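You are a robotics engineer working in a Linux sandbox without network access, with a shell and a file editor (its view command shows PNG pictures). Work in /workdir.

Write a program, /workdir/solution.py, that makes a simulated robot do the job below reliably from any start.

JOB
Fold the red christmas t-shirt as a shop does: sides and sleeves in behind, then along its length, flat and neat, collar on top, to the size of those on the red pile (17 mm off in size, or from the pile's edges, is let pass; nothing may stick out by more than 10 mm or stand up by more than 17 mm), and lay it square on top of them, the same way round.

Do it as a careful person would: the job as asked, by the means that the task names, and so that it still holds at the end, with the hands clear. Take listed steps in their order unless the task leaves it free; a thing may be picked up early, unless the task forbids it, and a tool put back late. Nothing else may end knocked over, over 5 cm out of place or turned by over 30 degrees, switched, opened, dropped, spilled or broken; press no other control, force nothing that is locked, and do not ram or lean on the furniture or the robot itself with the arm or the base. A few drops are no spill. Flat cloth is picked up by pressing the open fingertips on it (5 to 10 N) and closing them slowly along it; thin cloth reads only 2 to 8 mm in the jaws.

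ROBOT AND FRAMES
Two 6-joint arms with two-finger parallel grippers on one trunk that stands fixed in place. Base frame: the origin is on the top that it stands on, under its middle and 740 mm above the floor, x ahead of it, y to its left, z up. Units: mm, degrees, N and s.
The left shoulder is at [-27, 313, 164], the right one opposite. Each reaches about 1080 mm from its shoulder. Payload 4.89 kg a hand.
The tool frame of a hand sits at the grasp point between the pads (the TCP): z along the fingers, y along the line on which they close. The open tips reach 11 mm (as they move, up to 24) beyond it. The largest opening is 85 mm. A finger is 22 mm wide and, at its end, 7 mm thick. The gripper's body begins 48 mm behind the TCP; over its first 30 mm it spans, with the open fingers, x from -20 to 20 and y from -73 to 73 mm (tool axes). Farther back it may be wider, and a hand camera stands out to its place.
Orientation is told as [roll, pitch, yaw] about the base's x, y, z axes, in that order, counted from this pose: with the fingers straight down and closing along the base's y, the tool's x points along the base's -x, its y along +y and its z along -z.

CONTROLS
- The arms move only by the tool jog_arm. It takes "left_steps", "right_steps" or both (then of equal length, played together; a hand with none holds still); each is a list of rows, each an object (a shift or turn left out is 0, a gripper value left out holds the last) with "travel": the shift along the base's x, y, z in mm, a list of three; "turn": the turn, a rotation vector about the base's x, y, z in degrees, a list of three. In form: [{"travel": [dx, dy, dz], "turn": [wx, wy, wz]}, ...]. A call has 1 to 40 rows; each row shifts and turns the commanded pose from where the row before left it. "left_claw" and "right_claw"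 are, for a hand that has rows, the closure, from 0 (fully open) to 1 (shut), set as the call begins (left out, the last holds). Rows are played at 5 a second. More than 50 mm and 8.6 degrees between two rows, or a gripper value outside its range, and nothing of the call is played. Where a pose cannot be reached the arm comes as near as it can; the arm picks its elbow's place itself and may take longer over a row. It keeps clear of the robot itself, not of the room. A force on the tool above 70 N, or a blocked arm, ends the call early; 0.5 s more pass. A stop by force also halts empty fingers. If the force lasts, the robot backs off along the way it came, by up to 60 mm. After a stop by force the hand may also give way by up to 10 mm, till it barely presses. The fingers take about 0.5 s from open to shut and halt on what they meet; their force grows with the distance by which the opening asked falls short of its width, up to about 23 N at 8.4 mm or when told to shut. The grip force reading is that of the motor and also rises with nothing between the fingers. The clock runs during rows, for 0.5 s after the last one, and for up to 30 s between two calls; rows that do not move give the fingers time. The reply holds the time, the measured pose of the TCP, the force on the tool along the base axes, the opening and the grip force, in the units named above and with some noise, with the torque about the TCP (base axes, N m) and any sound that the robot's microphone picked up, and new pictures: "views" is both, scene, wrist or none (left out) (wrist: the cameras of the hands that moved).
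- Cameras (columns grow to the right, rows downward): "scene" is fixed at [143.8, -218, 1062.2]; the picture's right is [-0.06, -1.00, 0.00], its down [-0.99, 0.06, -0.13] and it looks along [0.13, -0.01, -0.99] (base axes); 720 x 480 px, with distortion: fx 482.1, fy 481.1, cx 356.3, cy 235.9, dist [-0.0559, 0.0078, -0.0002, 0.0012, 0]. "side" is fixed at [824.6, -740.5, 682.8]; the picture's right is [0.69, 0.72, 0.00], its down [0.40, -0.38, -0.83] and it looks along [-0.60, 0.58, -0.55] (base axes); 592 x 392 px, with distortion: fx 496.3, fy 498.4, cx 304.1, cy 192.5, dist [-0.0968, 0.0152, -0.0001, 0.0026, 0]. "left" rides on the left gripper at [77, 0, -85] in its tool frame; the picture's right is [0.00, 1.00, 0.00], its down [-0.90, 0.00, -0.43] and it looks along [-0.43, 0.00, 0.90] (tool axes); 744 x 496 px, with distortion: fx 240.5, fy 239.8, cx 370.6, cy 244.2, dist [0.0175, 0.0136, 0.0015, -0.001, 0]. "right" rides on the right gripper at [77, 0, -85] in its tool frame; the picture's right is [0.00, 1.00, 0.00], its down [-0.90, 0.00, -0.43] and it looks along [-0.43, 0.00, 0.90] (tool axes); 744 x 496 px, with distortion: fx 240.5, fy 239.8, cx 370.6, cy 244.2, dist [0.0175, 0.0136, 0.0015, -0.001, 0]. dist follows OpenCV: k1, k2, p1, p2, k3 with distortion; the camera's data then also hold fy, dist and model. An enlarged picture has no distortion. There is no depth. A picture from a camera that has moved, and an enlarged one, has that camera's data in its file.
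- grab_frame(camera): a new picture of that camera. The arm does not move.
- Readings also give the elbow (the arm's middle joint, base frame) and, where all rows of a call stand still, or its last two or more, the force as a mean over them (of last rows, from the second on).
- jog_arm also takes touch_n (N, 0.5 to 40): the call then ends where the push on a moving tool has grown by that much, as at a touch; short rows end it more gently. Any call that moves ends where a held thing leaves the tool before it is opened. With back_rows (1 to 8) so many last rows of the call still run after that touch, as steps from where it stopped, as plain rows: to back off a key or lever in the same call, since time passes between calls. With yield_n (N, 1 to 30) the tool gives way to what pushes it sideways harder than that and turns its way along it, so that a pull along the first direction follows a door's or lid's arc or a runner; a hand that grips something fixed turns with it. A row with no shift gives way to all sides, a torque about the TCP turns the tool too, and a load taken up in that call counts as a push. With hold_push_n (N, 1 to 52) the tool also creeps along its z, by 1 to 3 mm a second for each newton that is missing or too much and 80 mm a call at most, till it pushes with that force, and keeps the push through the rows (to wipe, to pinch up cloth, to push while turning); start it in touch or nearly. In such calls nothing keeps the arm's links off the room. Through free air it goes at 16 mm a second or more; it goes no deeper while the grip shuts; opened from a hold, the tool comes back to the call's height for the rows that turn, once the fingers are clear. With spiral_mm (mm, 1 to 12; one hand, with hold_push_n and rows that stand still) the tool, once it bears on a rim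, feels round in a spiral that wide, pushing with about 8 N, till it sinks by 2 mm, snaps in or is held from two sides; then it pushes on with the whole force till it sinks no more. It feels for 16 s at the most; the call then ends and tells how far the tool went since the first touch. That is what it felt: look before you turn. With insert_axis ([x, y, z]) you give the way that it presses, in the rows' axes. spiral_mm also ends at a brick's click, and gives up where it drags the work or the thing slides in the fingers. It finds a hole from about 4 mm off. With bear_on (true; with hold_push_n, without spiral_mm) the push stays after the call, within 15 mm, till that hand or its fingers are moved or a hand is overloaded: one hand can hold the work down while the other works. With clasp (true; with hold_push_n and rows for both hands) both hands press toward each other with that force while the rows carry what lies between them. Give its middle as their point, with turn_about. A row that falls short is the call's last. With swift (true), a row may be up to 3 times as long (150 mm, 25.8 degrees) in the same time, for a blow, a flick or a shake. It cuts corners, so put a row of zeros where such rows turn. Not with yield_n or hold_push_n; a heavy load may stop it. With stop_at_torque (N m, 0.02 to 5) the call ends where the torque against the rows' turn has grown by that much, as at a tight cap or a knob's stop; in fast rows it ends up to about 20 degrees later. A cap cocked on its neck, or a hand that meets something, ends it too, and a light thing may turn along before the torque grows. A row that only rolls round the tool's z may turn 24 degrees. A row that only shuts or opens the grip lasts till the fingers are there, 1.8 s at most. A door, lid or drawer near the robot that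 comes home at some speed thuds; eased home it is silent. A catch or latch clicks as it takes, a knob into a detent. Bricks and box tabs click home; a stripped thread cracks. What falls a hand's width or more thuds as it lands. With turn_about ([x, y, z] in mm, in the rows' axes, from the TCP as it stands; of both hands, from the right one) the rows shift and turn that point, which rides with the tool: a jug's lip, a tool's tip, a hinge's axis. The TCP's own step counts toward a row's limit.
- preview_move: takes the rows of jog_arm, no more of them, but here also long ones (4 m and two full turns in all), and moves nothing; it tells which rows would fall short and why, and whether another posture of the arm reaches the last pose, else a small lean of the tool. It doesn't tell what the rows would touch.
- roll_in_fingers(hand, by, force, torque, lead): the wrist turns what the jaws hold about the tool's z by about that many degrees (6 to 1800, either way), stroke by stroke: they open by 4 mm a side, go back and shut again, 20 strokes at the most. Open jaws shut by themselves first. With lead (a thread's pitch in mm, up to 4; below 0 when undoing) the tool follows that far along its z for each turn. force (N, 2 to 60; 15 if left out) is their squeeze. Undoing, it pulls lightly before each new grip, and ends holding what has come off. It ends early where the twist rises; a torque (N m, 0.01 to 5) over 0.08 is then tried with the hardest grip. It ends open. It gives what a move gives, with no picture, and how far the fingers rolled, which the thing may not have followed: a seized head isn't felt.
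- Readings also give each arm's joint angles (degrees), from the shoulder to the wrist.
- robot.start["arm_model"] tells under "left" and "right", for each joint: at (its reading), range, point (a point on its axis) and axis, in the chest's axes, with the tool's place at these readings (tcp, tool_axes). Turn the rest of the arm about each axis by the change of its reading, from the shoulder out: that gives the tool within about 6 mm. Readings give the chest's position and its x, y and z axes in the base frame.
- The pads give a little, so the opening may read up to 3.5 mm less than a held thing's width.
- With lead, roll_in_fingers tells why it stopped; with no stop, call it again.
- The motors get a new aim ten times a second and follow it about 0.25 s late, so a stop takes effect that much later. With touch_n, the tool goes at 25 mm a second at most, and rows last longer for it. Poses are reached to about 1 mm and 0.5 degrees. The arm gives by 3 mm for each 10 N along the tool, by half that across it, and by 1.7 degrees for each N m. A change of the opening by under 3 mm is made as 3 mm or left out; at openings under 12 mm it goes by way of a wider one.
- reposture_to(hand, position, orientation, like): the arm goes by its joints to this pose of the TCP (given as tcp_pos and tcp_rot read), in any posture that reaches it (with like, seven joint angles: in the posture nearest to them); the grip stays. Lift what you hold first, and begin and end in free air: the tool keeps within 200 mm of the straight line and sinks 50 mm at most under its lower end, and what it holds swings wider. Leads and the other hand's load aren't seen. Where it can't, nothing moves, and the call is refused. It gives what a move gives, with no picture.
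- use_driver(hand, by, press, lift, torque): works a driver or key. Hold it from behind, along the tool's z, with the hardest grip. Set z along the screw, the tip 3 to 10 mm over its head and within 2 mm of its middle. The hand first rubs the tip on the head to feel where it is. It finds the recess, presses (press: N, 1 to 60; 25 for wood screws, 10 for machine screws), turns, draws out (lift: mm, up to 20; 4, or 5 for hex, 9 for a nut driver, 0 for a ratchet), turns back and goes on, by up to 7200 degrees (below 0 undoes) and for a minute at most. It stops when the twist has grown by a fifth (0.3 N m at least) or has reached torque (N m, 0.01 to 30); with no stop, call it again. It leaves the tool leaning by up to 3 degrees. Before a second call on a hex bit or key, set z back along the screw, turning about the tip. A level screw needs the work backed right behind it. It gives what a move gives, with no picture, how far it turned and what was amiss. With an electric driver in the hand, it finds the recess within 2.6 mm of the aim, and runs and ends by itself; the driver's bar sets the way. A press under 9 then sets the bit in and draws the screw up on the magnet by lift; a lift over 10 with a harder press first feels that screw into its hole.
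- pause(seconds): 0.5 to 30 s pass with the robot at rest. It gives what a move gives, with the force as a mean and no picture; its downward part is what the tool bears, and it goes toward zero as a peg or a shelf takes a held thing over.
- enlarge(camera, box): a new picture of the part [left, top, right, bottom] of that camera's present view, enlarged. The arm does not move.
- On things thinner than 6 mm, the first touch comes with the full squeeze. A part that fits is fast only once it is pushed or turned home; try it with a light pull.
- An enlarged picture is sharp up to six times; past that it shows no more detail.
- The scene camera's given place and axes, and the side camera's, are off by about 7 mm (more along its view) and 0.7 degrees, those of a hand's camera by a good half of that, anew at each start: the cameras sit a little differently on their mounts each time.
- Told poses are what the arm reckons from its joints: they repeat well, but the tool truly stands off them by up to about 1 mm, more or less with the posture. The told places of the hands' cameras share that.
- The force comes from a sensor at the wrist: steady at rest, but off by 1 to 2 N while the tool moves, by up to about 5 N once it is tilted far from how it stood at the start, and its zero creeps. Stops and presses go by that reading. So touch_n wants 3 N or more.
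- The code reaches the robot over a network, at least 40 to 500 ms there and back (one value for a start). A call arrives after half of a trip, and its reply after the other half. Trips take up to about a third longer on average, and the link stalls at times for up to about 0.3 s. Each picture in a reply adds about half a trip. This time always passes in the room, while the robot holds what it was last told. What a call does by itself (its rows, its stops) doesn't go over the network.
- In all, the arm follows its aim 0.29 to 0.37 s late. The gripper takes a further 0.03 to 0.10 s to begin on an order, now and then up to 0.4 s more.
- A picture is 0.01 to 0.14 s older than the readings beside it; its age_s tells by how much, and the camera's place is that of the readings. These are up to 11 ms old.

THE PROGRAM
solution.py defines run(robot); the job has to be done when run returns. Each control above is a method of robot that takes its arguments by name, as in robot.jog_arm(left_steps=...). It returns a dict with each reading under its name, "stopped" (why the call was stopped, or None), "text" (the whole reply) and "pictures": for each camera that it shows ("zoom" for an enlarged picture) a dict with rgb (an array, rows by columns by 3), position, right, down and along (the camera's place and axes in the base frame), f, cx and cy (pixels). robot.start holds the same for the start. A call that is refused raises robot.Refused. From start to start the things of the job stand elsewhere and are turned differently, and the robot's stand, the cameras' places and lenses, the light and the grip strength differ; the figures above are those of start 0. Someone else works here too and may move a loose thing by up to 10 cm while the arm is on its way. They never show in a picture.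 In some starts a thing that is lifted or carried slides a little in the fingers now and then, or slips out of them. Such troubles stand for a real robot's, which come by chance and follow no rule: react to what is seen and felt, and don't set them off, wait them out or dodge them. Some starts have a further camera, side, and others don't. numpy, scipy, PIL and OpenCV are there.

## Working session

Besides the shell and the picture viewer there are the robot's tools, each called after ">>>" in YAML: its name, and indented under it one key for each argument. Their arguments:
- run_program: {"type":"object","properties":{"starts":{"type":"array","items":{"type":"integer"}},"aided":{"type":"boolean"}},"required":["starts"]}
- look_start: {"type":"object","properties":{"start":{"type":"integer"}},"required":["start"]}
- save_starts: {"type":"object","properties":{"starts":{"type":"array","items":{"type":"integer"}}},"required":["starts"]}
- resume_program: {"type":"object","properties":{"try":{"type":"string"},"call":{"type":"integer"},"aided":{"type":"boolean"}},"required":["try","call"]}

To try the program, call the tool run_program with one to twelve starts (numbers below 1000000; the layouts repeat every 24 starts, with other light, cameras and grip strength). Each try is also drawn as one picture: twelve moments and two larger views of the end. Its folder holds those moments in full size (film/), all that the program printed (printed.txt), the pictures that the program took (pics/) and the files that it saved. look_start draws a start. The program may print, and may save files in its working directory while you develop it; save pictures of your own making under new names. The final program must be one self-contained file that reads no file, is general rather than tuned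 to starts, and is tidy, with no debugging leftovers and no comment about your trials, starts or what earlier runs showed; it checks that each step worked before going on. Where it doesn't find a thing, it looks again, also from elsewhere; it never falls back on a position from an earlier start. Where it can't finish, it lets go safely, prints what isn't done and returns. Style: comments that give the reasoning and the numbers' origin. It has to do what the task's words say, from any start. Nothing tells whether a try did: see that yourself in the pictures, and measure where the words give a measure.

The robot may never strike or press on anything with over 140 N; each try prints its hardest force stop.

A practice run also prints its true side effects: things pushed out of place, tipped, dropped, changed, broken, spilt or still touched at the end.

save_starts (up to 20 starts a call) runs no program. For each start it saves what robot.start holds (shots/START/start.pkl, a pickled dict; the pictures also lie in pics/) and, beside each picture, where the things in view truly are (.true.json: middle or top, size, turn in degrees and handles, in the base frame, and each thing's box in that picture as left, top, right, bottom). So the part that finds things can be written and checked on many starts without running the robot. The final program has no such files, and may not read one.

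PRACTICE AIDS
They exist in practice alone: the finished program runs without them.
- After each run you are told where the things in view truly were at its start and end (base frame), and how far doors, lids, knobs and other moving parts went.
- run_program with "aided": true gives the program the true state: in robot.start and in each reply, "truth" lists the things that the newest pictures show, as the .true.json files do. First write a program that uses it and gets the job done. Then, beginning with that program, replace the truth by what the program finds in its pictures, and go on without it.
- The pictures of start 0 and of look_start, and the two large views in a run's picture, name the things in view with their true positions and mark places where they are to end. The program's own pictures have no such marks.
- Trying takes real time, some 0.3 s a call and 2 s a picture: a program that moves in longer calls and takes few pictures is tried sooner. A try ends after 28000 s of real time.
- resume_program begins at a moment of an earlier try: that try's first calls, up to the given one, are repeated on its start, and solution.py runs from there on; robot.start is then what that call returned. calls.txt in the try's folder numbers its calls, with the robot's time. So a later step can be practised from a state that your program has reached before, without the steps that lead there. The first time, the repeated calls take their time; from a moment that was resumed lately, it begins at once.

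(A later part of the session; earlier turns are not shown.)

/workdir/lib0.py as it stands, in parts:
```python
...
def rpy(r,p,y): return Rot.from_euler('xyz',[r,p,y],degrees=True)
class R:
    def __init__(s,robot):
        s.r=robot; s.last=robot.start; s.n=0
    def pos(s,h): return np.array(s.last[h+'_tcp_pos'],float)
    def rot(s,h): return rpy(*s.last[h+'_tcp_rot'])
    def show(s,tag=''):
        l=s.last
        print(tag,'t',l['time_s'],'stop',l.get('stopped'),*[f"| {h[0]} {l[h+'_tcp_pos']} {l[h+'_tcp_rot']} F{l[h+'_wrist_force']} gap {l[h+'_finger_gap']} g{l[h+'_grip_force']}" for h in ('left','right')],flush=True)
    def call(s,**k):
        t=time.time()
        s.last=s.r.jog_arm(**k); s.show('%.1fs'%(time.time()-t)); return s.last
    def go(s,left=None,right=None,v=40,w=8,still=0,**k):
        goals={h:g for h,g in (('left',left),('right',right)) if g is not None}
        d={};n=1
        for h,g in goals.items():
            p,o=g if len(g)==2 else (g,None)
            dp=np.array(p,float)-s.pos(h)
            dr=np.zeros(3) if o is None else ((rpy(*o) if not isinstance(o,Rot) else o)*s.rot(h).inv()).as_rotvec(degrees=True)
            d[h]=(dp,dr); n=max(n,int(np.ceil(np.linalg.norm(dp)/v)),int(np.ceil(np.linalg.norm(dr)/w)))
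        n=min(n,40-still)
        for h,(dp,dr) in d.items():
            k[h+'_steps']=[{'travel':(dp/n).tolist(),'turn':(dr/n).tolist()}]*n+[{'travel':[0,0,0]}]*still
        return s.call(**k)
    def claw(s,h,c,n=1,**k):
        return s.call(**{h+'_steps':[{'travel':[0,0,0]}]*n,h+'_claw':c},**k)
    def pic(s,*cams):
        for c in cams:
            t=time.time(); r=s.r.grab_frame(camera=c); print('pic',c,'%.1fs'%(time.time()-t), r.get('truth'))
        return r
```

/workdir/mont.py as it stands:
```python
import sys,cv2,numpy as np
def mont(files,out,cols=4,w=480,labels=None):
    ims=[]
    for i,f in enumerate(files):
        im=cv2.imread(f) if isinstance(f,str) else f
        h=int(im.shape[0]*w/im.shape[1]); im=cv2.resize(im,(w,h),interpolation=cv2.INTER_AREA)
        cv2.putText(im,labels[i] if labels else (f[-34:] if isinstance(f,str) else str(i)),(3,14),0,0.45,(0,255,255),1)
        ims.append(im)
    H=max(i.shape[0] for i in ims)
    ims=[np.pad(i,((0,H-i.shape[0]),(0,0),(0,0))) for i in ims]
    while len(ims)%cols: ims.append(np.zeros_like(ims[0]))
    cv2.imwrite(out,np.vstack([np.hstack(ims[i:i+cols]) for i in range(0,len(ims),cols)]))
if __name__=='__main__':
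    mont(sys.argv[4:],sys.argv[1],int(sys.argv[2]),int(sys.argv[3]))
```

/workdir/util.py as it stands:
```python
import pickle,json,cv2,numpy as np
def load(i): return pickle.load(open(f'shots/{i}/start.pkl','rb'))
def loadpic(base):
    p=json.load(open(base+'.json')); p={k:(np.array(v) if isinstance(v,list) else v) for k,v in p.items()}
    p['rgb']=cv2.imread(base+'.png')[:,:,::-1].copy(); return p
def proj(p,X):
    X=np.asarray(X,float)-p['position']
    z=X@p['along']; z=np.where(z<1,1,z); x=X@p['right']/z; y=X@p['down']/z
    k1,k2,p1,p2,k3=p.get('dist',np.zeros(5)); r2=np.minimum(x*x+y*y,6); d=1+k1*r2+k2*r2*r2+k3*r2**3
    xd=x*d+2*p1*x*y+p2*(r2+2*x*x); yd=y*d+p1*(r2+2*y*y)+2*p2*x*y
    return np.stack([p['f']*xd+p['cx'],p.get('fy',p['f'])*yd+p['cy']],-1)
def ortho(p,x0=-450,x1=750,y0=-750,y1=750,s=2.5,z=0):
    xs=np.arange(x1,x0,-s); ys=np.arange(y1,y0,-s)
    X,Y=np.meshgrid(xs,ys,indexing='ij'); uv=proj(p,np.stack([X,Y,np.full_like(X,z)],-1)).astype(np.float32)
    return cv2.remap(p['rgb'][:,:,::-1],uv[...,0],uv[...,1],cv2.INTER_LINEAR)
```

View /workdir/v/a.png

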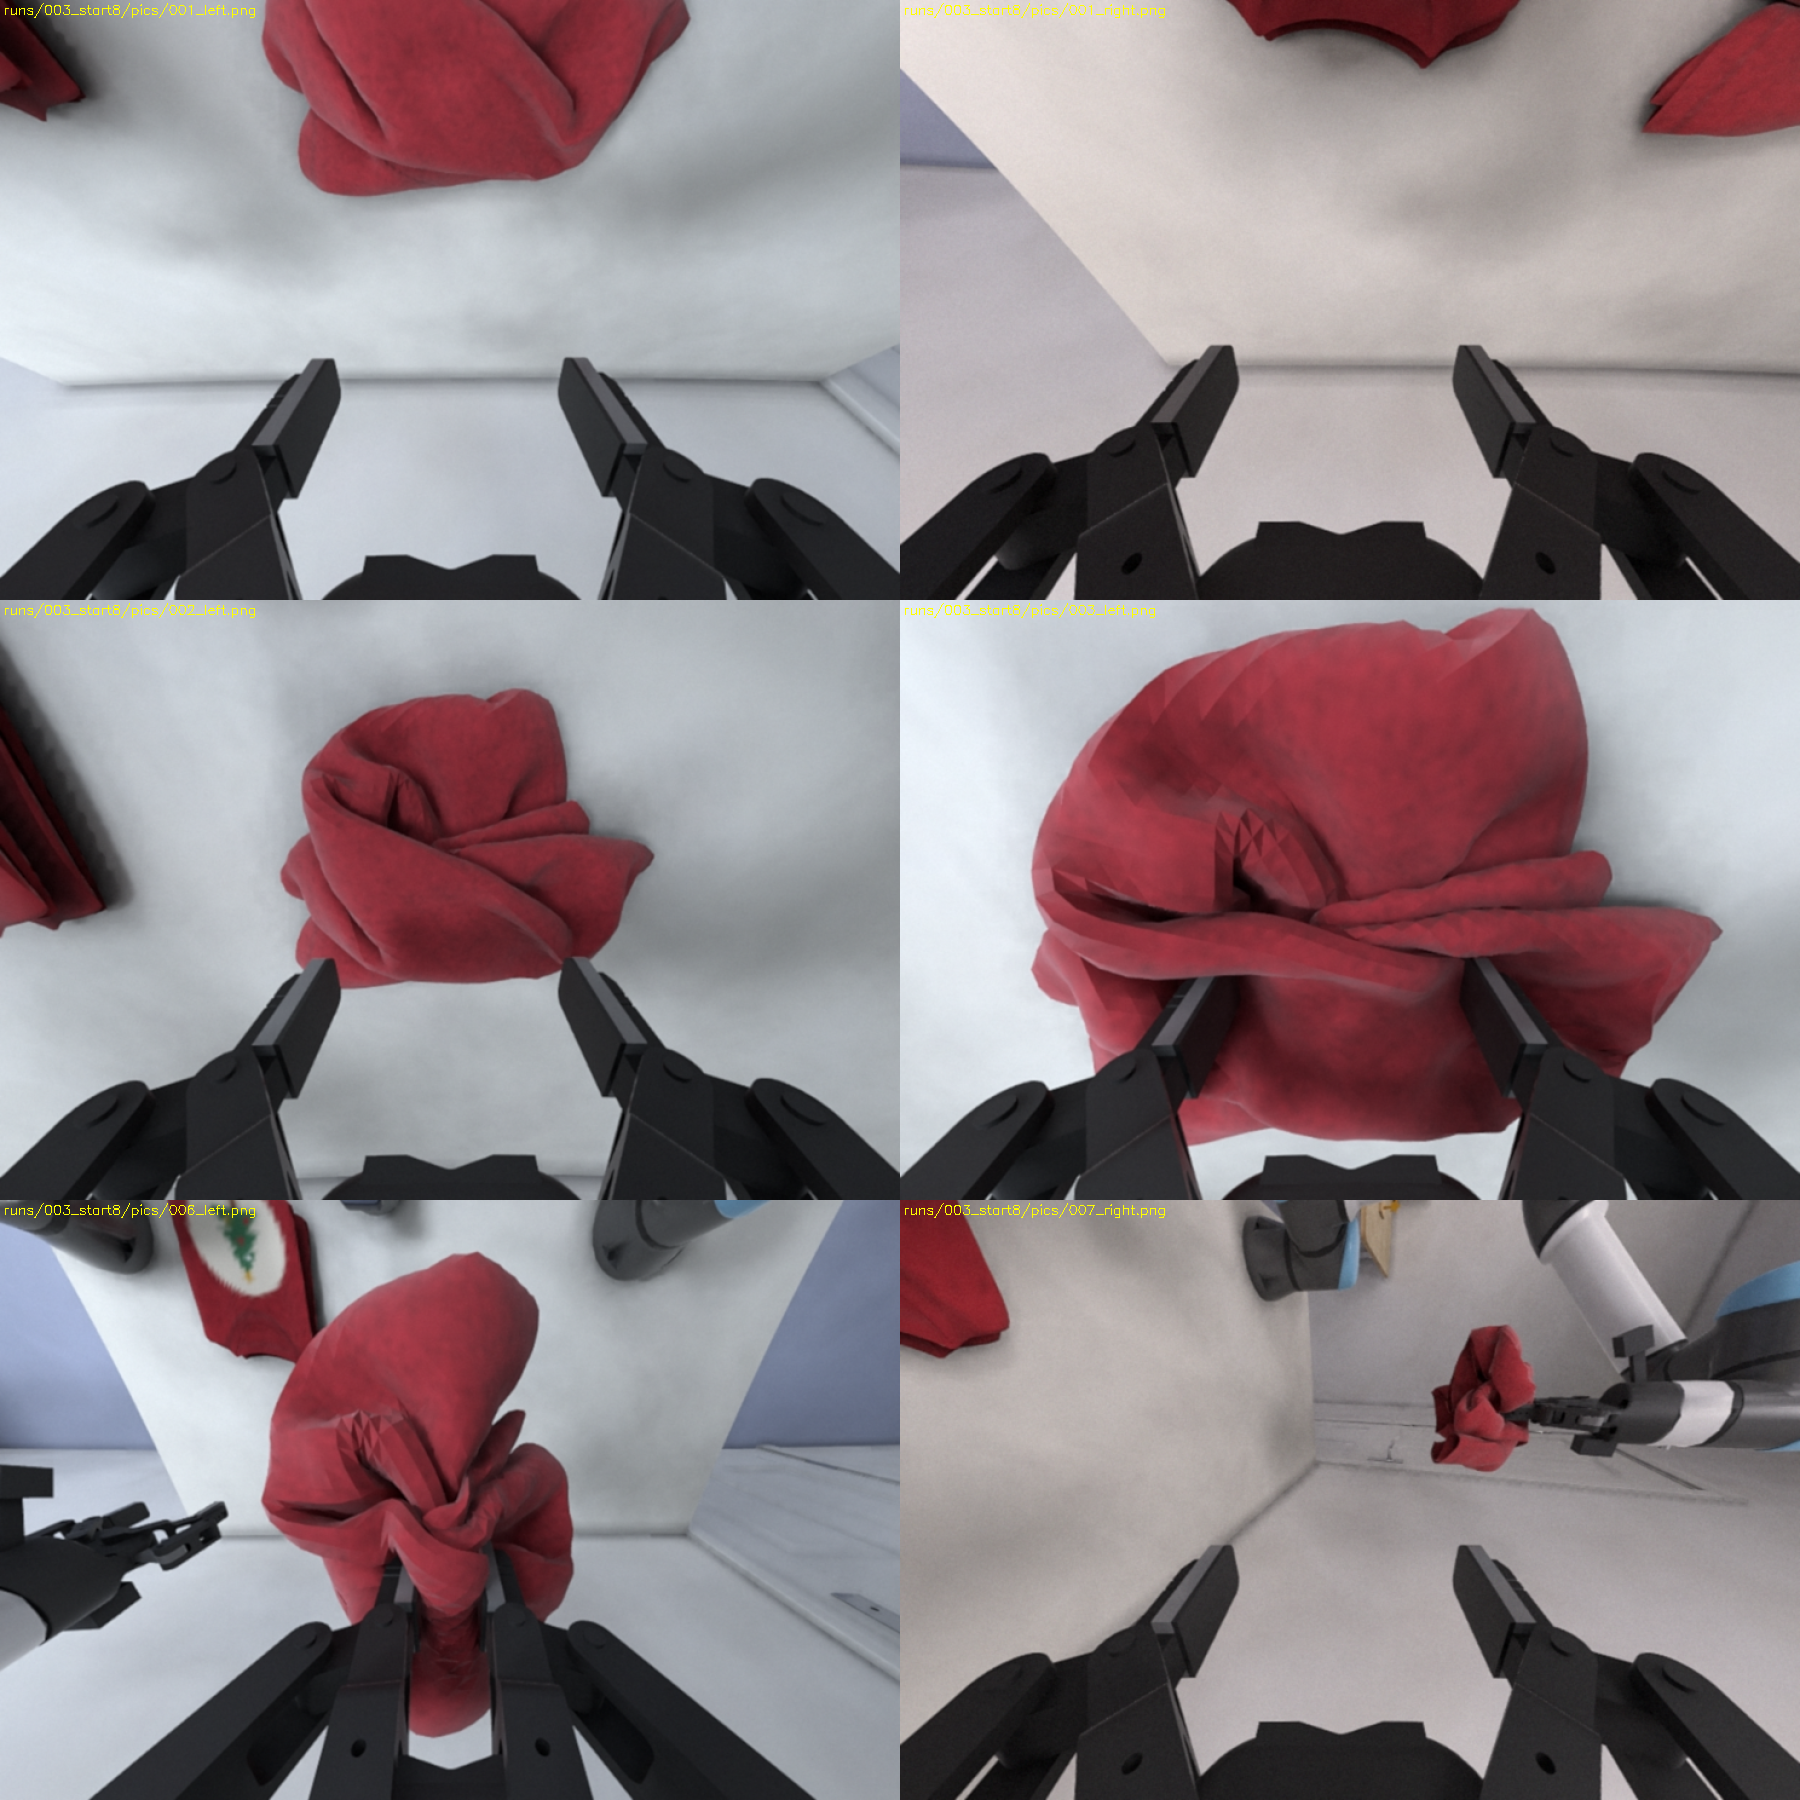

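```bash
cd /workdir; python3 - <<'E'
from util import *
p=loadpic('runs/003_start8/pics/002_left')
im=ortho(p,80,380,-50,300,0.4,z=5)
for x in range(100,380,50): cv2.line(im,(0,int((380-x)/.4)),(2000,int((380-x)/.4)),(0,255,0),1); cv2.putText(im,str(x),(0,int((380-x)/.4)),0,.5,(255,0,0))
for y in range(0,300,50): cv2.line(im,(int((300-y)/.4),0),(int((300-y)/.4),2000),(0,255,0),1); cv2.putText(im,str(y),(int((300-y)/.4),15),0,.5,(255,0,0))
cv2.imwrite('v/a.png',im)
E
```

```text
(no output)
```

View /workdir/v/a.png

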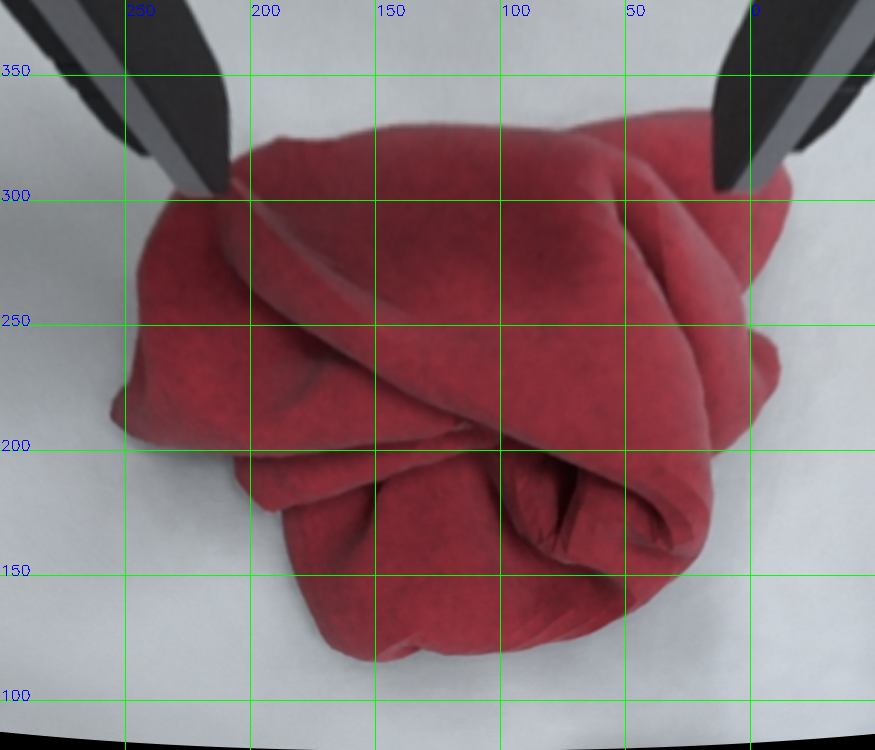

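```bash
cd /workdir; cat > e2.py <<'E'
def run(robot):
    r=R(robot); print('wall',time.time())
    t=robot.start['truth'][0]
    c=np.array(t['centre'][:2]); n=np.array(t['neck'][:2])
    a=np.arctan2(*(n-c)[::-1])-np.arctan2(113,21)
    M=np.array([[np.cos(a),-np.sin(a)],[np.sin(a),np.cos(a)]])
    first=c[0]>222
    p=c+M@(np.array([220,235] if first else [304,18])-[227,110])
    yaw=np.degrees(a)+(-90 if first else -90)
    r.go(left=([p[0],p[1],110],[0,0,yaw]),right=([400,-250,330],[0,0,0]),left_claw=0.35,views='wrist')
    r.go(left=[p[0],p[1],40])
    r.go(left=[p[0],p[1],15],v=5,touch_n=4,views='wrist')
    r.call(left_steps=[{}]*4,left_claw=1,hold_push_n=5,views='wrist')
    r.go(left=([330,150,600],[0,0,0]),right=([330,-280,330],[0,0,90]),views='wrist')
    r.go(right=([330,-220,330],Rot.from_rotvec([65,0,0],degrees=True)*rpy(0,0,90)),views='both')
    print(r.last['truth'][0])
    r.pic('side')
    print('wall',time.time())
E
cat lib0.py e2.py > solution.py
```

```text
(no output)
```

>>> run_program:
  starts: [8,9]
  aided: true

```text
start 8: the program ran to its end; ended at 18 s after 7 calls; force stops 0; side effects: xmas tee is still touched; picture: runs/004_start8/film.png
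truly, at the start (base frame, mm): red christmas t-shirt middle [227.0, 110.0, 26.0], its own corners (two of the hem, then the upper outer ends) [[243.0, 100.0, 1.0], [221.0, 163.0, 1.0], [206.0, 202.0, 5.0], [278.0, 25.0, 1.0]], the middle of its top edge [248.0, 223.0, 1.0], 24% lying open
truly, at the end (base frame, mm): red christmas t-shirt middle [373.0, 150.0, 403.0], its own corners (two of the hem, then the upper outer ends) [[404.0, 187.0, 190.0], [357.0, 159.0, 221.0], [333.0, 114.0, 403.0], [339.0, 207.0, 334.0]], the middle of its top edge [339.0, 153.0, 557.0], 11% lying open; folded red t-shirt middle [145.0, -207.0, 31.0], turned -95.0 degrees; folded red t-shirt middle [155.0, -209.0, 10.0], turned -98.0 degrees
wall 1798181490.0072398
2.8s t 3.3 stop None | l [219.9, 234.7, 110.3] [0.0, -0.2, -90.0] F[0.7, 0.4, 0.2] gap 55.1 g0.1 | r [399.4, -249.5, 329.9] [0.0, 0.0, 0.0] F[-0.1, 0.2, 0.1] gap 85.3 g0.1
1.5s t 4.5 stop None | l [220.2, 235.1, 39.8] [-0.1, 0.0, -90.0] F[0.2, -0.3, 0.7] gap 55.1 g0.0 | r [399.6, -249.3, 329.9] [0.0, -0.1, 0.0] F[-0.1, 0.3, 0.1] gap 85.3 g0.1
3.8s t 5.6 stop None | l [220.2, 235.6, 33.9] [0.0, -0.1, -90.0] F[0.2, -0.4, 1.3] gap 55.1 g0.0 | r [399.5, -249.2, 329.9] [0.0, 0.0, 0.0] F[-0.1, 0.5, -0.1] gap 85.3 g0.2
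20.6s t 11.6 stop None | l [220.1, 235.4, 31.9] [0.0, -0.1, -90.0] F[0.6, -0.5, 2.6] gap 3.1 g34.9 | r [399.6, -249.3, 329.9] [0.0, 0.0, 0.0] F[-0.1, 0.5, -0.3] gap 85.3 g0.1
16.0s t 15.4 stop None | l [329.4, 149.7, 600.1] [0.2, 0.4, 0.0] F[0.3, -0.1, -0.4] gap 3.1 g34.7 | r [330.5, -280.1, 329.4] [0.1, 0.0, 90.0] F[-0.2, 0.2, 0.3] gap 85.3 g0.0
12.0s t 18.0 stop None | l [329.6, 149.8, 600.1] [0.2, 0.3, 0.0] F[0.4, 0.3, -0.1] gap 3.1 g34.7 | r [330.2, -219.3, 331.4] [-0.4, -64.9, 90.2] F[0.1, 3.8, -1.8] gap 85.3 g0.1
{'name': 'red christmas t-shirt', 'centre': [373.0, 150.0, 403.0], 'corners': [[340.0, 214.0, 355.0], [338.0, 69.0, 408.0], [421.0, 90.0, 230.0], [405.0, 229.0, 306.0]], 'top_z': 602.0, 'own_corners': [[404.0, 187.0, 189.0], [357.0, 157.0, 220.0], [334.0, 113.0, 403.0], [338.0, 206.0, 334.0]], 'lies_open': 0.11, 'neck': [339.0, 153.0, 557.0]}
pic side 1.1s [{'name': 'red christmas t-shirt', 'centre': [373.0, 150.0, 403.0], 'corners': [[352.0, 227.0, 337.0], [338.0, 69.0, 408.0], [419.0, 90.0, 230.0], [406.0, 229.0, 307.0]], 'top_z': 602.0, 'own_corners': [[404.0, 187.0, 190.0], [357.0, 158.0, 221.0], [333.0, 114.0, 403.0], [339.0, 207.0, 334.0]], 'lies_open': 0.11, 'neck': [339.0, 153.0, 557.0]}, {'name': 'folded red t-shirt', 'centre': [145.0, -207.0, 31.0], 'size': [189.0, 229.0, 21.0], 'yaw': -95.0, 'tilt': 0, 'foot_top_z': [21.0, 42.0]}, {'name': 'folded red t-shirt', 'centre': [155.0, -209.0, 10.0], 'size': [189.0, 229.0, 21.0], 'yaw': -98.0, 'tilt': 0, 'foot_top_z': [-2.0, 22.0]}]
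wall 1798181547.7927387

start 9: the program ran to its end; ended at 15 s after 7 calls; force stops 0; side effects: xmas tee is still touched; picture: runs/004_start9/film.png
truly, at the start (base frame, mm): red christmas t-shirt middle [218.0, 116.0, 26.0], its own corners (two of the hem, then the upper outer ends) [[235.0, 108.0, 1.0], [206.0, 168.0, 1.0], [188.0, 206.0, 5.0], [277.0, 37.0, 1.0]], the middle of its top edge [228.0, 231.0, 1.0], 24% lying open
truly, at the end (base frame, mm): red christmas t-shirt middle [307.0, 154.0, 356.0], its own corners (two of the hem, then the upper outer ends) [[377.0, 187.0, 300.0], [288.0, 99.0, 139.0], [253.0, 143.0, 154.0], [332.0, 161.0, 558.0]], the middle of its top edge [326.0, 210.0, 376.0], 11% lying open; folded red t-shirt middle [134.0, -227.0, 31.0], turned -90.0 degrees; folded red t-shirt middle [144.0, -224.0, 10.0], turned -92.0 degrees
wall 1798181490.1055646
2.8s t 3.6 stop None | l [303.2, 32.3, 109.9] [0.2, 0.0, -84.4] F[0.0, -0.2, 0.2] gap 55.2 g0.1 | r [399.8, -249.8, 329.6] [0.0, -0.1, 0.0] F[0.2, 0.0, 0.0] gap 85.1 g0.1
1.5s t 4.8 stop None | l [304.8, 31.7, 40.7] [-0.1, 0.0, -84.3] F[0.3, -0.6, 0.5] gap 55.2 g0.0 | r [399.8, -249.7, 329.5] [0.0, 0.0, 0.0] F[0.2, -0.1, -0.1] gap 85.1 g0.1
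6.8s t 6.6 stop stopped in row 6 (left hand): the force on the tool changed by as much as was asked; the commanded pose now lies on the row's line, as far along as the tool got | l [303.8, 31.8, 25.1] [-0.3, 0.0, -84.3] F[0.2, 0.8, 1.5] gap 55.2 g0.1 | r [399.8, -249.7, 329.5] [0.0, 0.0, 0.0] F[0.3, -0.2, -0.1] gap 85.1 g0.0
10.4s t 8.6 stop None | l [303.7, 32.0, 28.9] [0.1, -0.3, -84.4] F[-0.2, -0.8, 4.0] gap 2.8 g37.7 | r [399.8, -249.7, 329.5] [0.0, 0.0, 0.0] F[0.4, 0.0, 0.0] gap 85.1 g0.1
14.9s t 12.4 stop None | l [330.1, 150.6, 598.4] [0.1, 0.4, 0.0] F[-0.5, -0.1, -0.7] gap 2.8 g37.7 | r [329.4, -279.4, 329.3] [-0.2, -0.1, 89.9] F[0.4, 0.0, 0.2] gap 85.1 g0.1
9.8s t 15.0 stop None | l [330.4, 150.4, 598.6] [0.1, 0.3, 0.0] F[-0.6, 0.0, -0.7] gap 2.8 g37.8 | r [330.8, -220.8, 330.7] [0.2, -65.0, 89.8] F[-0.3, -2.0, -0.8] gap 85.1 g0.1
{'name': 'red christmas t-shirt', 'centre': [307.0, 154.0, 356.0], 'corners': [[237.0, 164.0, 196.0], [327.0, 60.0, 206.0], [376.0, 188.0, 300.0], [316.0, 230.0, 326.0]], 'top_z': 596.0, 'own_corners': [[376.0, 188.0, 300.0], [288.0, 99.0, 139.0], [253.0, 142.0, 154.0], [332.0, 161.0, 558.0]], 'lies_open': 0.11, 'neck': [324.0, 210.0, 376.0]}
pic side 1.1s [{'name': 'red christmas t-shirt', 'centre': [307.0, 154.0, 356.0], 'corners': [[238.0, 173.0, 206.0], [309.0, 60.0, 191.0], [360.0, 103.0, 247.0], [318.0, 230.0, 326.0]], 'top_z': 596.0, 'own_corners': [[376.0, 187.0, 300.0], [288.0, 99.0, 139.0], [253.0, 143.0, 154.0], [332.0, 161.0, 558.0]], 'lies_open': 0.11, 'neck': [325.0, 210.0, 376.0]}, {'name': 'folded red t-shirt', 'centre': [134.0, -227.0, 31.0], 'size': [189.0, 229.0, 21.0], 'yaw': -90.0, 'tilt': 0, 'foot_top_z': [21.0, 42.0]}, {'name': 'folded red t-shirt', 'centre': [144.0, -224.0, 10.0], 'size': [189.0, 229.0, 21.0], 'yaw':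 -92.0, 'tilt': 0, 'foot_top_z': [-2.0, 22.0]}]
wall 1798181537.469256
```

```bash
cd /workdir; ls runs; cat runs/00[45]*/printed.txt | cut -c1-330
```

```text
003_start8
004_start8
004_start9
wall 1798181490.0072398
2.8s t 3.3 stop None | l [219.9, 234.7, 110.3] [0.0, -0.2, -90.0] F[0.7, 0.4, 0.2] gap 55.1 g0.1 | r [399.4, -249.5, 329.9] [0.0, 0.0, 0.0] F[-0.1, 0.2, 0.1] gap 85.3 g0.1
1.5s t 4.5 stop None | l [220.2, 235.1, 39.8] [-0.1, 0.0, -90.0] F[0.2, -0.3, 0.7] gap 55.1 g0.0 | r [399.6, -249.3, 329.9] [0.0, -0.1, 0.0] F[-0.1, 0.3, 0.1] gap 85.3 g0.1
3.8s t 5.6 stop None | l [220.2, 235.6, 33.9] [0.0, -0.1, -90.0] F[0.2, -0.4, 1.3] gap 55.1 g0.0 | r [399.5, -249.2, 329.9] [0.0, 0.0, 0.0] F[-0.1, 0.5, -0.1] gap 85.3 g0.2
20.6s t 11.6 stop None | l [220.1, 235.4, 31.9] [0.0, -0.1, -90.0] F[0.6, -0.5, 2.6] gap 3.1 g34.9 | r [399.6, -249.3, 329.9] [0.0, 0.0, 0.0] F[-0.1, 0.5, -0.3] gap 85.3 g0.1
16.0s t 15.4 stop None | l [329.4, 149.7, 600.1] [0.2, 0.4, 0.0] F[0.3, -0.1, -0.4] gap 3.1 g34.7 | r [330.5, -280.1, 329.4] [0.1, 0.0, 90.0] F[-0.2, 0.2, 0.3] gap 85.3 g0.0
12.0s t 18.0 stop None | l [329.6, 149.8, 600.1] [0.2, 0.3, 0.0] F[0.4, 0.3, -0.1] gap 3.1 g34.7 | r [330.2, -219.3, 331.4] [-0.4, -64.9, 90.2] F[0.1, 3.8, -1.8] gap 85.3 g0.1
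{'name': 'red christmas t-shirt', 'centre': [373.0, 150.0, 403.0], 'corners': [[340.0, 214.0, 355.0], [338.0, 69.0, 408.0], [421.0, 90.0, 230.0], [405.0, 229.0, 306.0]], 'top_z': 602.0, 'own_corners': [[404.0, 187.0, 189.0], [357.0, 157.0, 220.0], [334.0, 113.0, 403.0], [338.0, 206.0, 334.0]], 'lies_open': 0.11, 'neck': [339.0, 
pic side 1.1s [{'name': 'red christmas t-shirt', 'centre': [373.0, 150.0, 403.0], 'corners': [[352.0, 227.0, 337.0], [338.0, 69.0, 408.0], [419.0, 90.0, 230.0], [406.0, 229.0, 307.0]], 'top_z': 602.0, 'own_corners': [[404.0, 187.0, 190.0], [357.0, 158.0, 221.0], [333.0, 114.0, 403.0], [339.0, 207.0, 334.0]], 'lies_open': 0.11, '
wall 1798181547.7927387
wall 1798181490.1055646
2.8s t 3.6 stop None | l [303.2, 32.3, 109.9] [0.2, 0.0, -84.4] F[0.0, -0.2, 0.2] gap 55.2 g0.1 | r [399.8, -249.8, 329.6] [0.0, -0.1, 0.0] F[0.2, 0.0, 0.0] gap 85.1 g0.1
1.5s t 4.8 stop None | l [304.8, 31.7, 40.7] [-0.1, 0.0, -84.3] F[0.3, -0.6, 0.5] gap 55.2 g0.0 | r [399.8, -249.7, 329.5] [0.0, 0.0, 0.0] F[0.2, -0.1, -0.1] gap 85.1 g0.1
6.8s t 6.6 stop stopped in row 6 (left hand): the force on the tool changed by as much as was asked; the commanded pose now lies on the row's line, as far along as the tool got | l [303.8, 31.8, 25.1] [-0.3, 0.0, -84.3] F[0.2, 0.8, 1.5] gap 55.2 g0.1 | r [399.8, -249.7, 329.5] [0.0, 0.0, 0.0] F[0.3, -0.2, -0.1] gap 85.1 g0.0
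10.4s t 8.6 stop None | l [303.7, 32.0, 28.9] [0.1, -0.3, -84.4] F[-0.2, -0.8, 4.0] gap 2.8 g37.7 | r [399.8, -249.7, 329.5] [0.0, 0.0, 0.0] F[0.4, 0.0, 0.0] gap 85.1 g0.1
14.9s t 12.4 stop None | l [330.1, 150.6, 598.4] [0.1, 0.4, 0.0] F[-0.5, -0.1, -0.7] gap 2.8 g37.7 | r [329.4, -279.4, 329.3] [-0.2, -0.1, 89.9] F[0.4, 0.0, 0.2] gap 85.1 g0.1
9.8s t 15.0 stop None | l [330.4, 150.4, 598.6] [0.1, 0.3, 0.0] F[-0.6, 0.0, -0.7] gap 2.8 g37.8 | r [330.8, -220.8, 330.7] [0.2, -65.0, 89.8] F[-0.3, -2.0, -0.8] gap 85.1 g0.1
{'name': 'red christmas t-shirt', 'centre': [307.0, 154.0, 356.0], 'corners': [[237.0, 164.0, 196.0], [327.0, 60.0, 206.0], [376.0, 188.0, 300.0], [316.0, 230.0, 326.0]], 'top_z': 596.0, 'own_corners': [[376.0, 188.0, 300.0], [288.0, 99.0, 139.0], [253.0, 142.0, 154.0], [332.0, 161.0, 558.0]], 'lies_open': 0.11, 'neck': [324.0, 
pic side 1.1s [{'name': 'red christmas t-shirt', 'centre': [307.0, 154.0, 356.0], 'corners': [[238.0, 173.0, 206.0], [309.0, 60.0, 191.0], [360.0, 103.0, 247.0], [318.0, 230.0, 326.0]], 'top_z': 596.0, 'own_corners': [[376.0, 187.0, 300.0], [288.0, 99.0, 139.0], [253.0, 143.0, 154.0], [332.0, 161.0, 558.0]], 'lies_open': 0.11, '
wall 1798181537.469256
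```

```bash
cd /workdir; P=runs/004_start8/pics; Q=runs/004_start9/pics; python3 mont.py v/a.png 3 660 $P/003_left.png $P/004_left.png $P/006_right.png $Q/003_left.png $Q/004_left.png $Q/006_right.png $P/006_left.png $Q/006_left.png $Q/007_side.png
```

```text
[ WARN:0@0.020] global loadsave.cpp:275 findDecoder imread_('runs/004_start8/pics/004_left.png'): can't open/read file: check file path/integrity
Traceback (most recent call last):
  File "/workdir/mont.py", line 14, in <module>
    mont(sys.argv[4:],sys.argv[1],int(sys.argv[2]),int(sys.argv[3]))
    ~~~~^^^^^^^^^^^^^^^^^^^^^^^^^^^^^^^^^^^^^^^^^^^^^^^^^^^^^^^^^^^^
  File "/workdir/mont.py", line 6, in mont
    h=int(im.shape[0]*w/im.shape[1]); im=cv2.resize(im,(w,h),interpolation=cv2.INTER_AREA)
          ^^^^^^^^
AttributeError: 'NoneType' object has no attribute 'shape'
```

View /workdir/v/a.png

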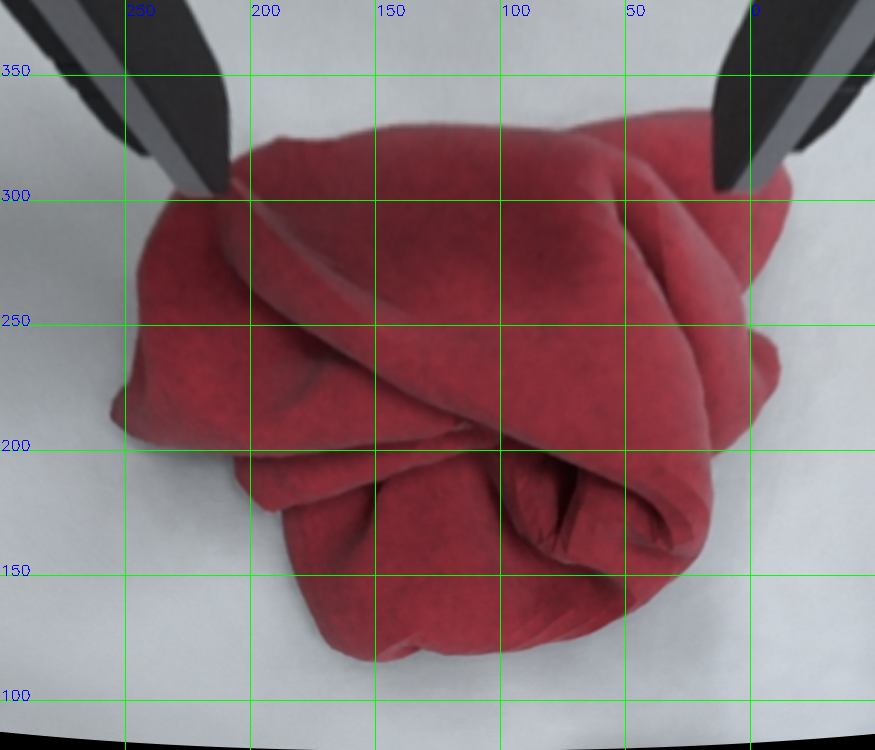

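```bash
cd /workdir; P=runs/004_start8/pics; Q=runs/004_start9/pics; ls $P/*.png; python3 mont.py v/a.png 3 660 $(ls $P/*_left.png | sed -n '3,4p') $(ls $P/*_right.png | tail -1) $(ls $Q/*_left.png | sed -n '3,4p') $(ls $Q/*_right.png | tail -1) $(ls $P/*_left.png | tail -1) $(ls $Q/*_left.png | tail -1) $(ls $Q/*_side.png | tail -1)
```

```text
runs/004_start8/pics/000_left.png
runs/004_start8/pics/000_right.png
runs/004_start8/pics/000_scene.png
runs/004_start8/pics/000_side.png
runs/004_start8/pics/001_left.png
runs/004_start8/pics/001_right.png
runs/004_start8/pics/003_left.png
runs/004_start8/pics/005_left.png
runs/004_start8/pics/007_left.png
runs/004_start8/pics/007_right.png
runs/004_start8/pics/008_right.png
runs/004_start8/pics/008_scene.png
runs/004_start8/pics/009_side.png
```

View /workdir/v/a.png

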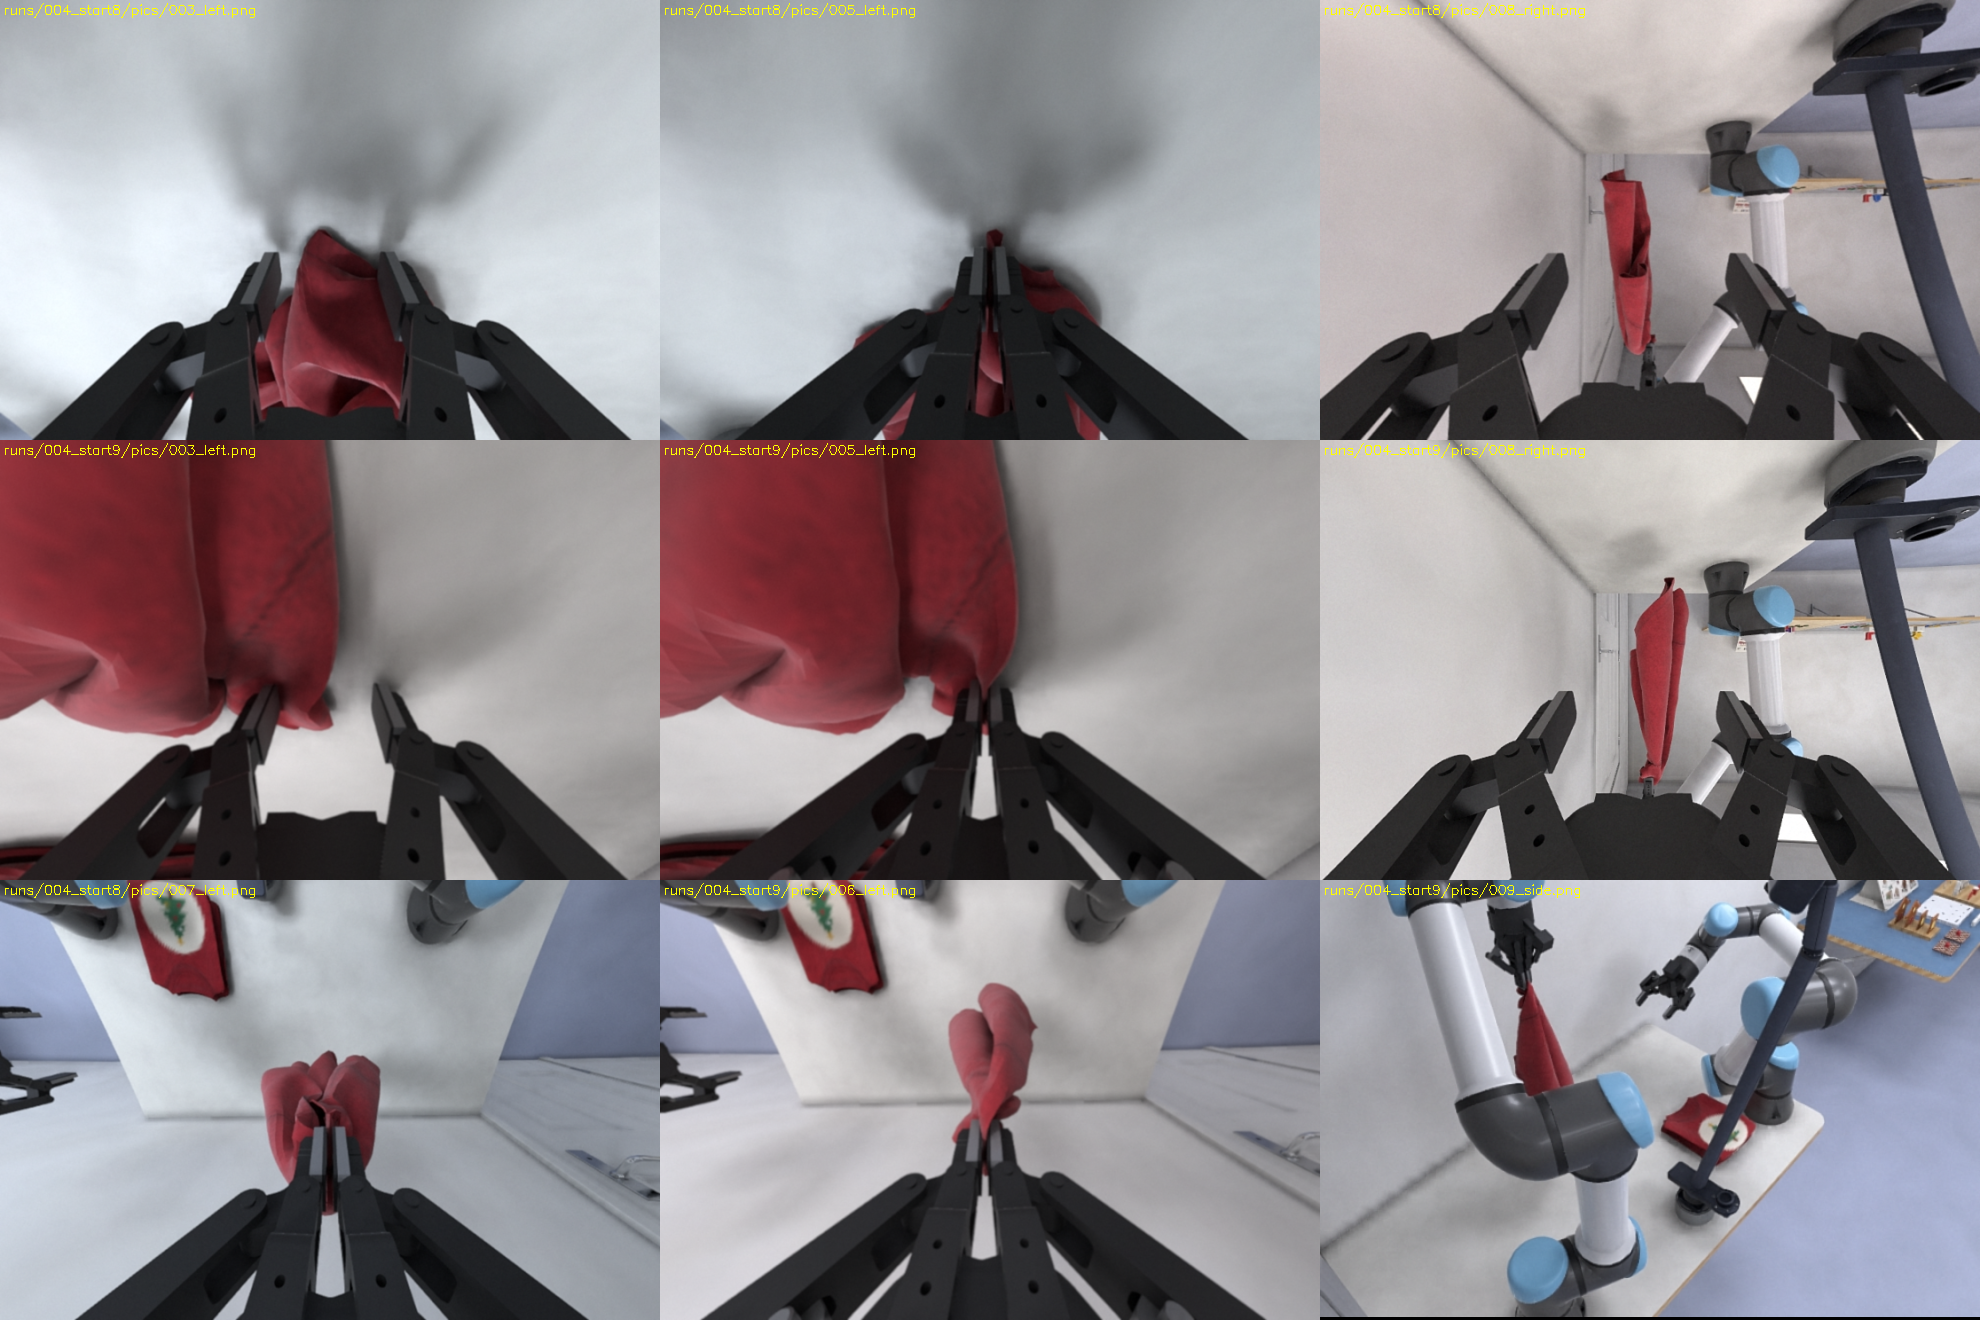

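```bash
cd /workdir; python3 - <<'E'
s=open('lib0.py').read()
s=s.replace("""        print(tag,'t',l['time_s']""","""        log(tag,'t',l['time_s']""").replace(",flush=True)",")\n        ex=[x for x in l['text'].split('\\n') if not x.startswith(('left_','right_','chest','time_s','left joints','right joints'))]\n        if ex: log('    ',ex)\n        if l.get('truth'):\n            t=l['truth'][0]; log('    T',t.get('own_corners'),t.get('neck'),t.get('lies_open'),t.get('top_z'))")
s=s.replace("class R:","def log(*a):\n    with open('log.txt','a') as f: print(*a,file=f)\nclass R:")
s=s.replace("print('pic',c,'%.1fs'%(time.time()-t), r.get('truth'))","log('pic',c)")
s+='''
    def preview(s,left=None,right=None):
        k={}
        for h,g in (('left',left),('right',right)):
            if g is None: continue
            p=s.pos(h);o=s.rot(h);rows=[]
            for q,a in g:
                a=rpy(*a) if not isinstance(a,Rot) else a
                rows.append({'travel':(np.array(q,float)-p).tolist(),'turn':(a*o.inv()).as_rotvec(degrees=True).tolist()}); p=np.array(q,float);o=a
            k[h+'_steps']=rows
        return s.r.preview_move(**k)
'''
open('lib0.py','w').write(s)
E
cat > e3.py <<'E'
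def run(robot):
    r=R(robot)
    t=robot.start['truth'][0]
    c=np.array(t['centre'][:2]); n=np.array(t['neck'][:2])
    a=np.arctan2(*(n-c)[::-1])-np.arctan2(113,21)
    M=np.array([[np.cos(a),-np.sin(a)],[np.sin(a),np.cos(a)]])
    if c[1]<0:
        r.go(left=([450,500,350],[0,0,0]),right=([420,-250,300],[0,0,0]))
        out=[];t0=time.time()
        for x in (100,160,220,280,340,400):
            for y in (-550,-450,-380,-310,-240,-170,-100,0):
                for yaw in (-90,0,90):
                    p=r.preview(right=[([420,y,300],[0,0,yaw]),([x,y,120],[0,0,yaw]),([x,y,25],[0,0,yaw])])
                    out.append((x,y,yaw,{k:v for k,v in p.items() if k!='pictures'}))
        pickle.dump(out,open('survey.pkl','wb')); print(time.time()-t0)
        return
    p1=c+M@(np.array([220,235])-[227,110]); p2=c+M@(np.array([300,18])-[227,110])
    ya=np.degrees(a)
    r.go(left=([*p1,130],[0,0,ya+90-180]),right=([*p2,130],[0,0,ya+90]),left_claw=0.4,right_claw=0.4,views='both')
    r.go(left=[*p1,40],right=[*p2,40])
    r.call(left_steps=[{}]*3,right_steps=[{}]*3,hold_push_n=5)
    r.call(left_steps=[{}]*3,right_steps=[{}]*3,left_claw=1,right_claw=1,hold_push_n=5,views='wrist')
    r.go(left=([330,230,500],[0,0,-90]),right=([330,-10,500],[0,0,90]),views='both')
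    r.go(left=[330,250,500],right=[330,-30,500],views='both')
    r.pic('side')
    r.go(left=[520,250,420],right=[520,-30,420])
    r.go(left=[440,330,250],right=[440,50,250],v=30)
    r.go(left=[190,230,40],right=[190,-50,40],v=30,views='both')
    r.call(left_steps=[{}]*2,right_steps=[{}]*2,left_claw=.5,right_claw=.5)
    r.go(left=([350,150,400],[0,20,0]),right=([400,-350,400],[0,0,0]),views='both')
E
cat lib0.py e3.py > solution.py
```

```text
(no output)
```

>>> run_program:
  starts: [0,16,20]
  aided: true

```text
start 0: the program ran to its end; ended at 17 s after 145 calls; force stops 0; side effects: none; picture: runs/005_start0/film.png
truly, at the start (base frame, mm): red christmas t-shirt middle [228.0, -138.0, 26.0], its own corners (two of the hem, then the upper outer ends) [[211.0, -130.0, 1.0], [241.0, -189.0, 1.0], [260.0, -227.0, 5.0], [167.0, -60.0, 1.0]], the middle of its top edge [220.0, -252.0, 1.0], 24% lying open
truly, at the end (base frame, mm): red christmas t-shirt middle [228.0, -138.0, 26.0], its own corners (two of the hem, then the upper outer ends) [[211.0, -130.0, 1.0], [241.0, -189.0, 1.0], [260.0, -227.0, 5.0], [167.0, -60.0, 1.0]], the middle of its top edge [220.0, -252.0, 1.0], 24% lying open
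20.140148878097534

start 16: the program ran to its end; ended at 27 s after 12 calls; force stops 0; side effects: none; picture: runs/005_start16/film.png
truly, at the start (base frame, mm): red christmas t-shirt middle [257.0, 42.0, 26.0], its own corners (two of the hem, then the upper outer ends) [[276.0, 43.0, 1.0], [222.0, 82.0, 1.0], [187.0, 106.0, 5.0], [347.0, 2.0, 1.0]], the middle of its top edge [210.0, 147.0, 1.0], 24% lying open; folded red t-shirt middle [267.0, -276.0, 31.0], turned -99.0 degrees; folded red t-shirt middle [277.0, -279.0, 10.0], turned -101.0 degrees
truly, at the end (base frame, mm): red christmas t-shirt middle [289.0, 130.0, 9.0], its own corners (two of the hem, then the upper outer ends) [[448.0, -38.0, 2.0], [502.0, 227.0, 2.0], [327.0, 272.0, 19.0], [231.0, -50.0, 16.0]], the middle of its top edge [213.0, 198.0, 24.0], 68% lying open; folded red t-shirt middle [267.0, -276.0, 31.0], turned -99.0 degrees; folded red t-shirt middle [277.0, -279.0, 10.0], turned -101.0 degrees

start 20: the program ran to its end; ended at 26 s after 12 calls; force stops 0; side effects: none; picture: runs/005_start20/film.png
truly, at the start (base frame, mm): red christmas t-shirt middle [243.0, 8.0, 26.0], its own corners (two of the hem, then the upper outer ends) [[260.0, 0.0, 1.0], [228.0, 59.0, 1.0], [208.0, 96.0, 5.0], [306.0, -68.0, 1.0]], the middle of its top edge [247.0, 123.0, 1.0], 24% lying open; folded red t-shirt middle [264.0, -224.0, 31.0], turned -70.0 degrees; folded red t-shirt middle [272.0, -215.0, 10.0], turned -72.0 degrees
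truly, at the end (base frame, mm): red christmas t-shirt middle [288.0, 128.0, 9.0], its own corners (two of the hem, then the upper outer ends) [[456.0, -26.0, 2.0], [489.0, 248.0, 2.0], [323.0, 290.0, 16.0], [227.0, -49.0, 16.0]], the middle of its top edge [207.0, 200.0, 24.0], 66% lying open; folded red t-shirt middle [264.0, -224.0, 31.0], turned -70.0 degrees; folded red t-shirt middle [272.0, -215.0, 10.0], turned -72.0 degrees
```

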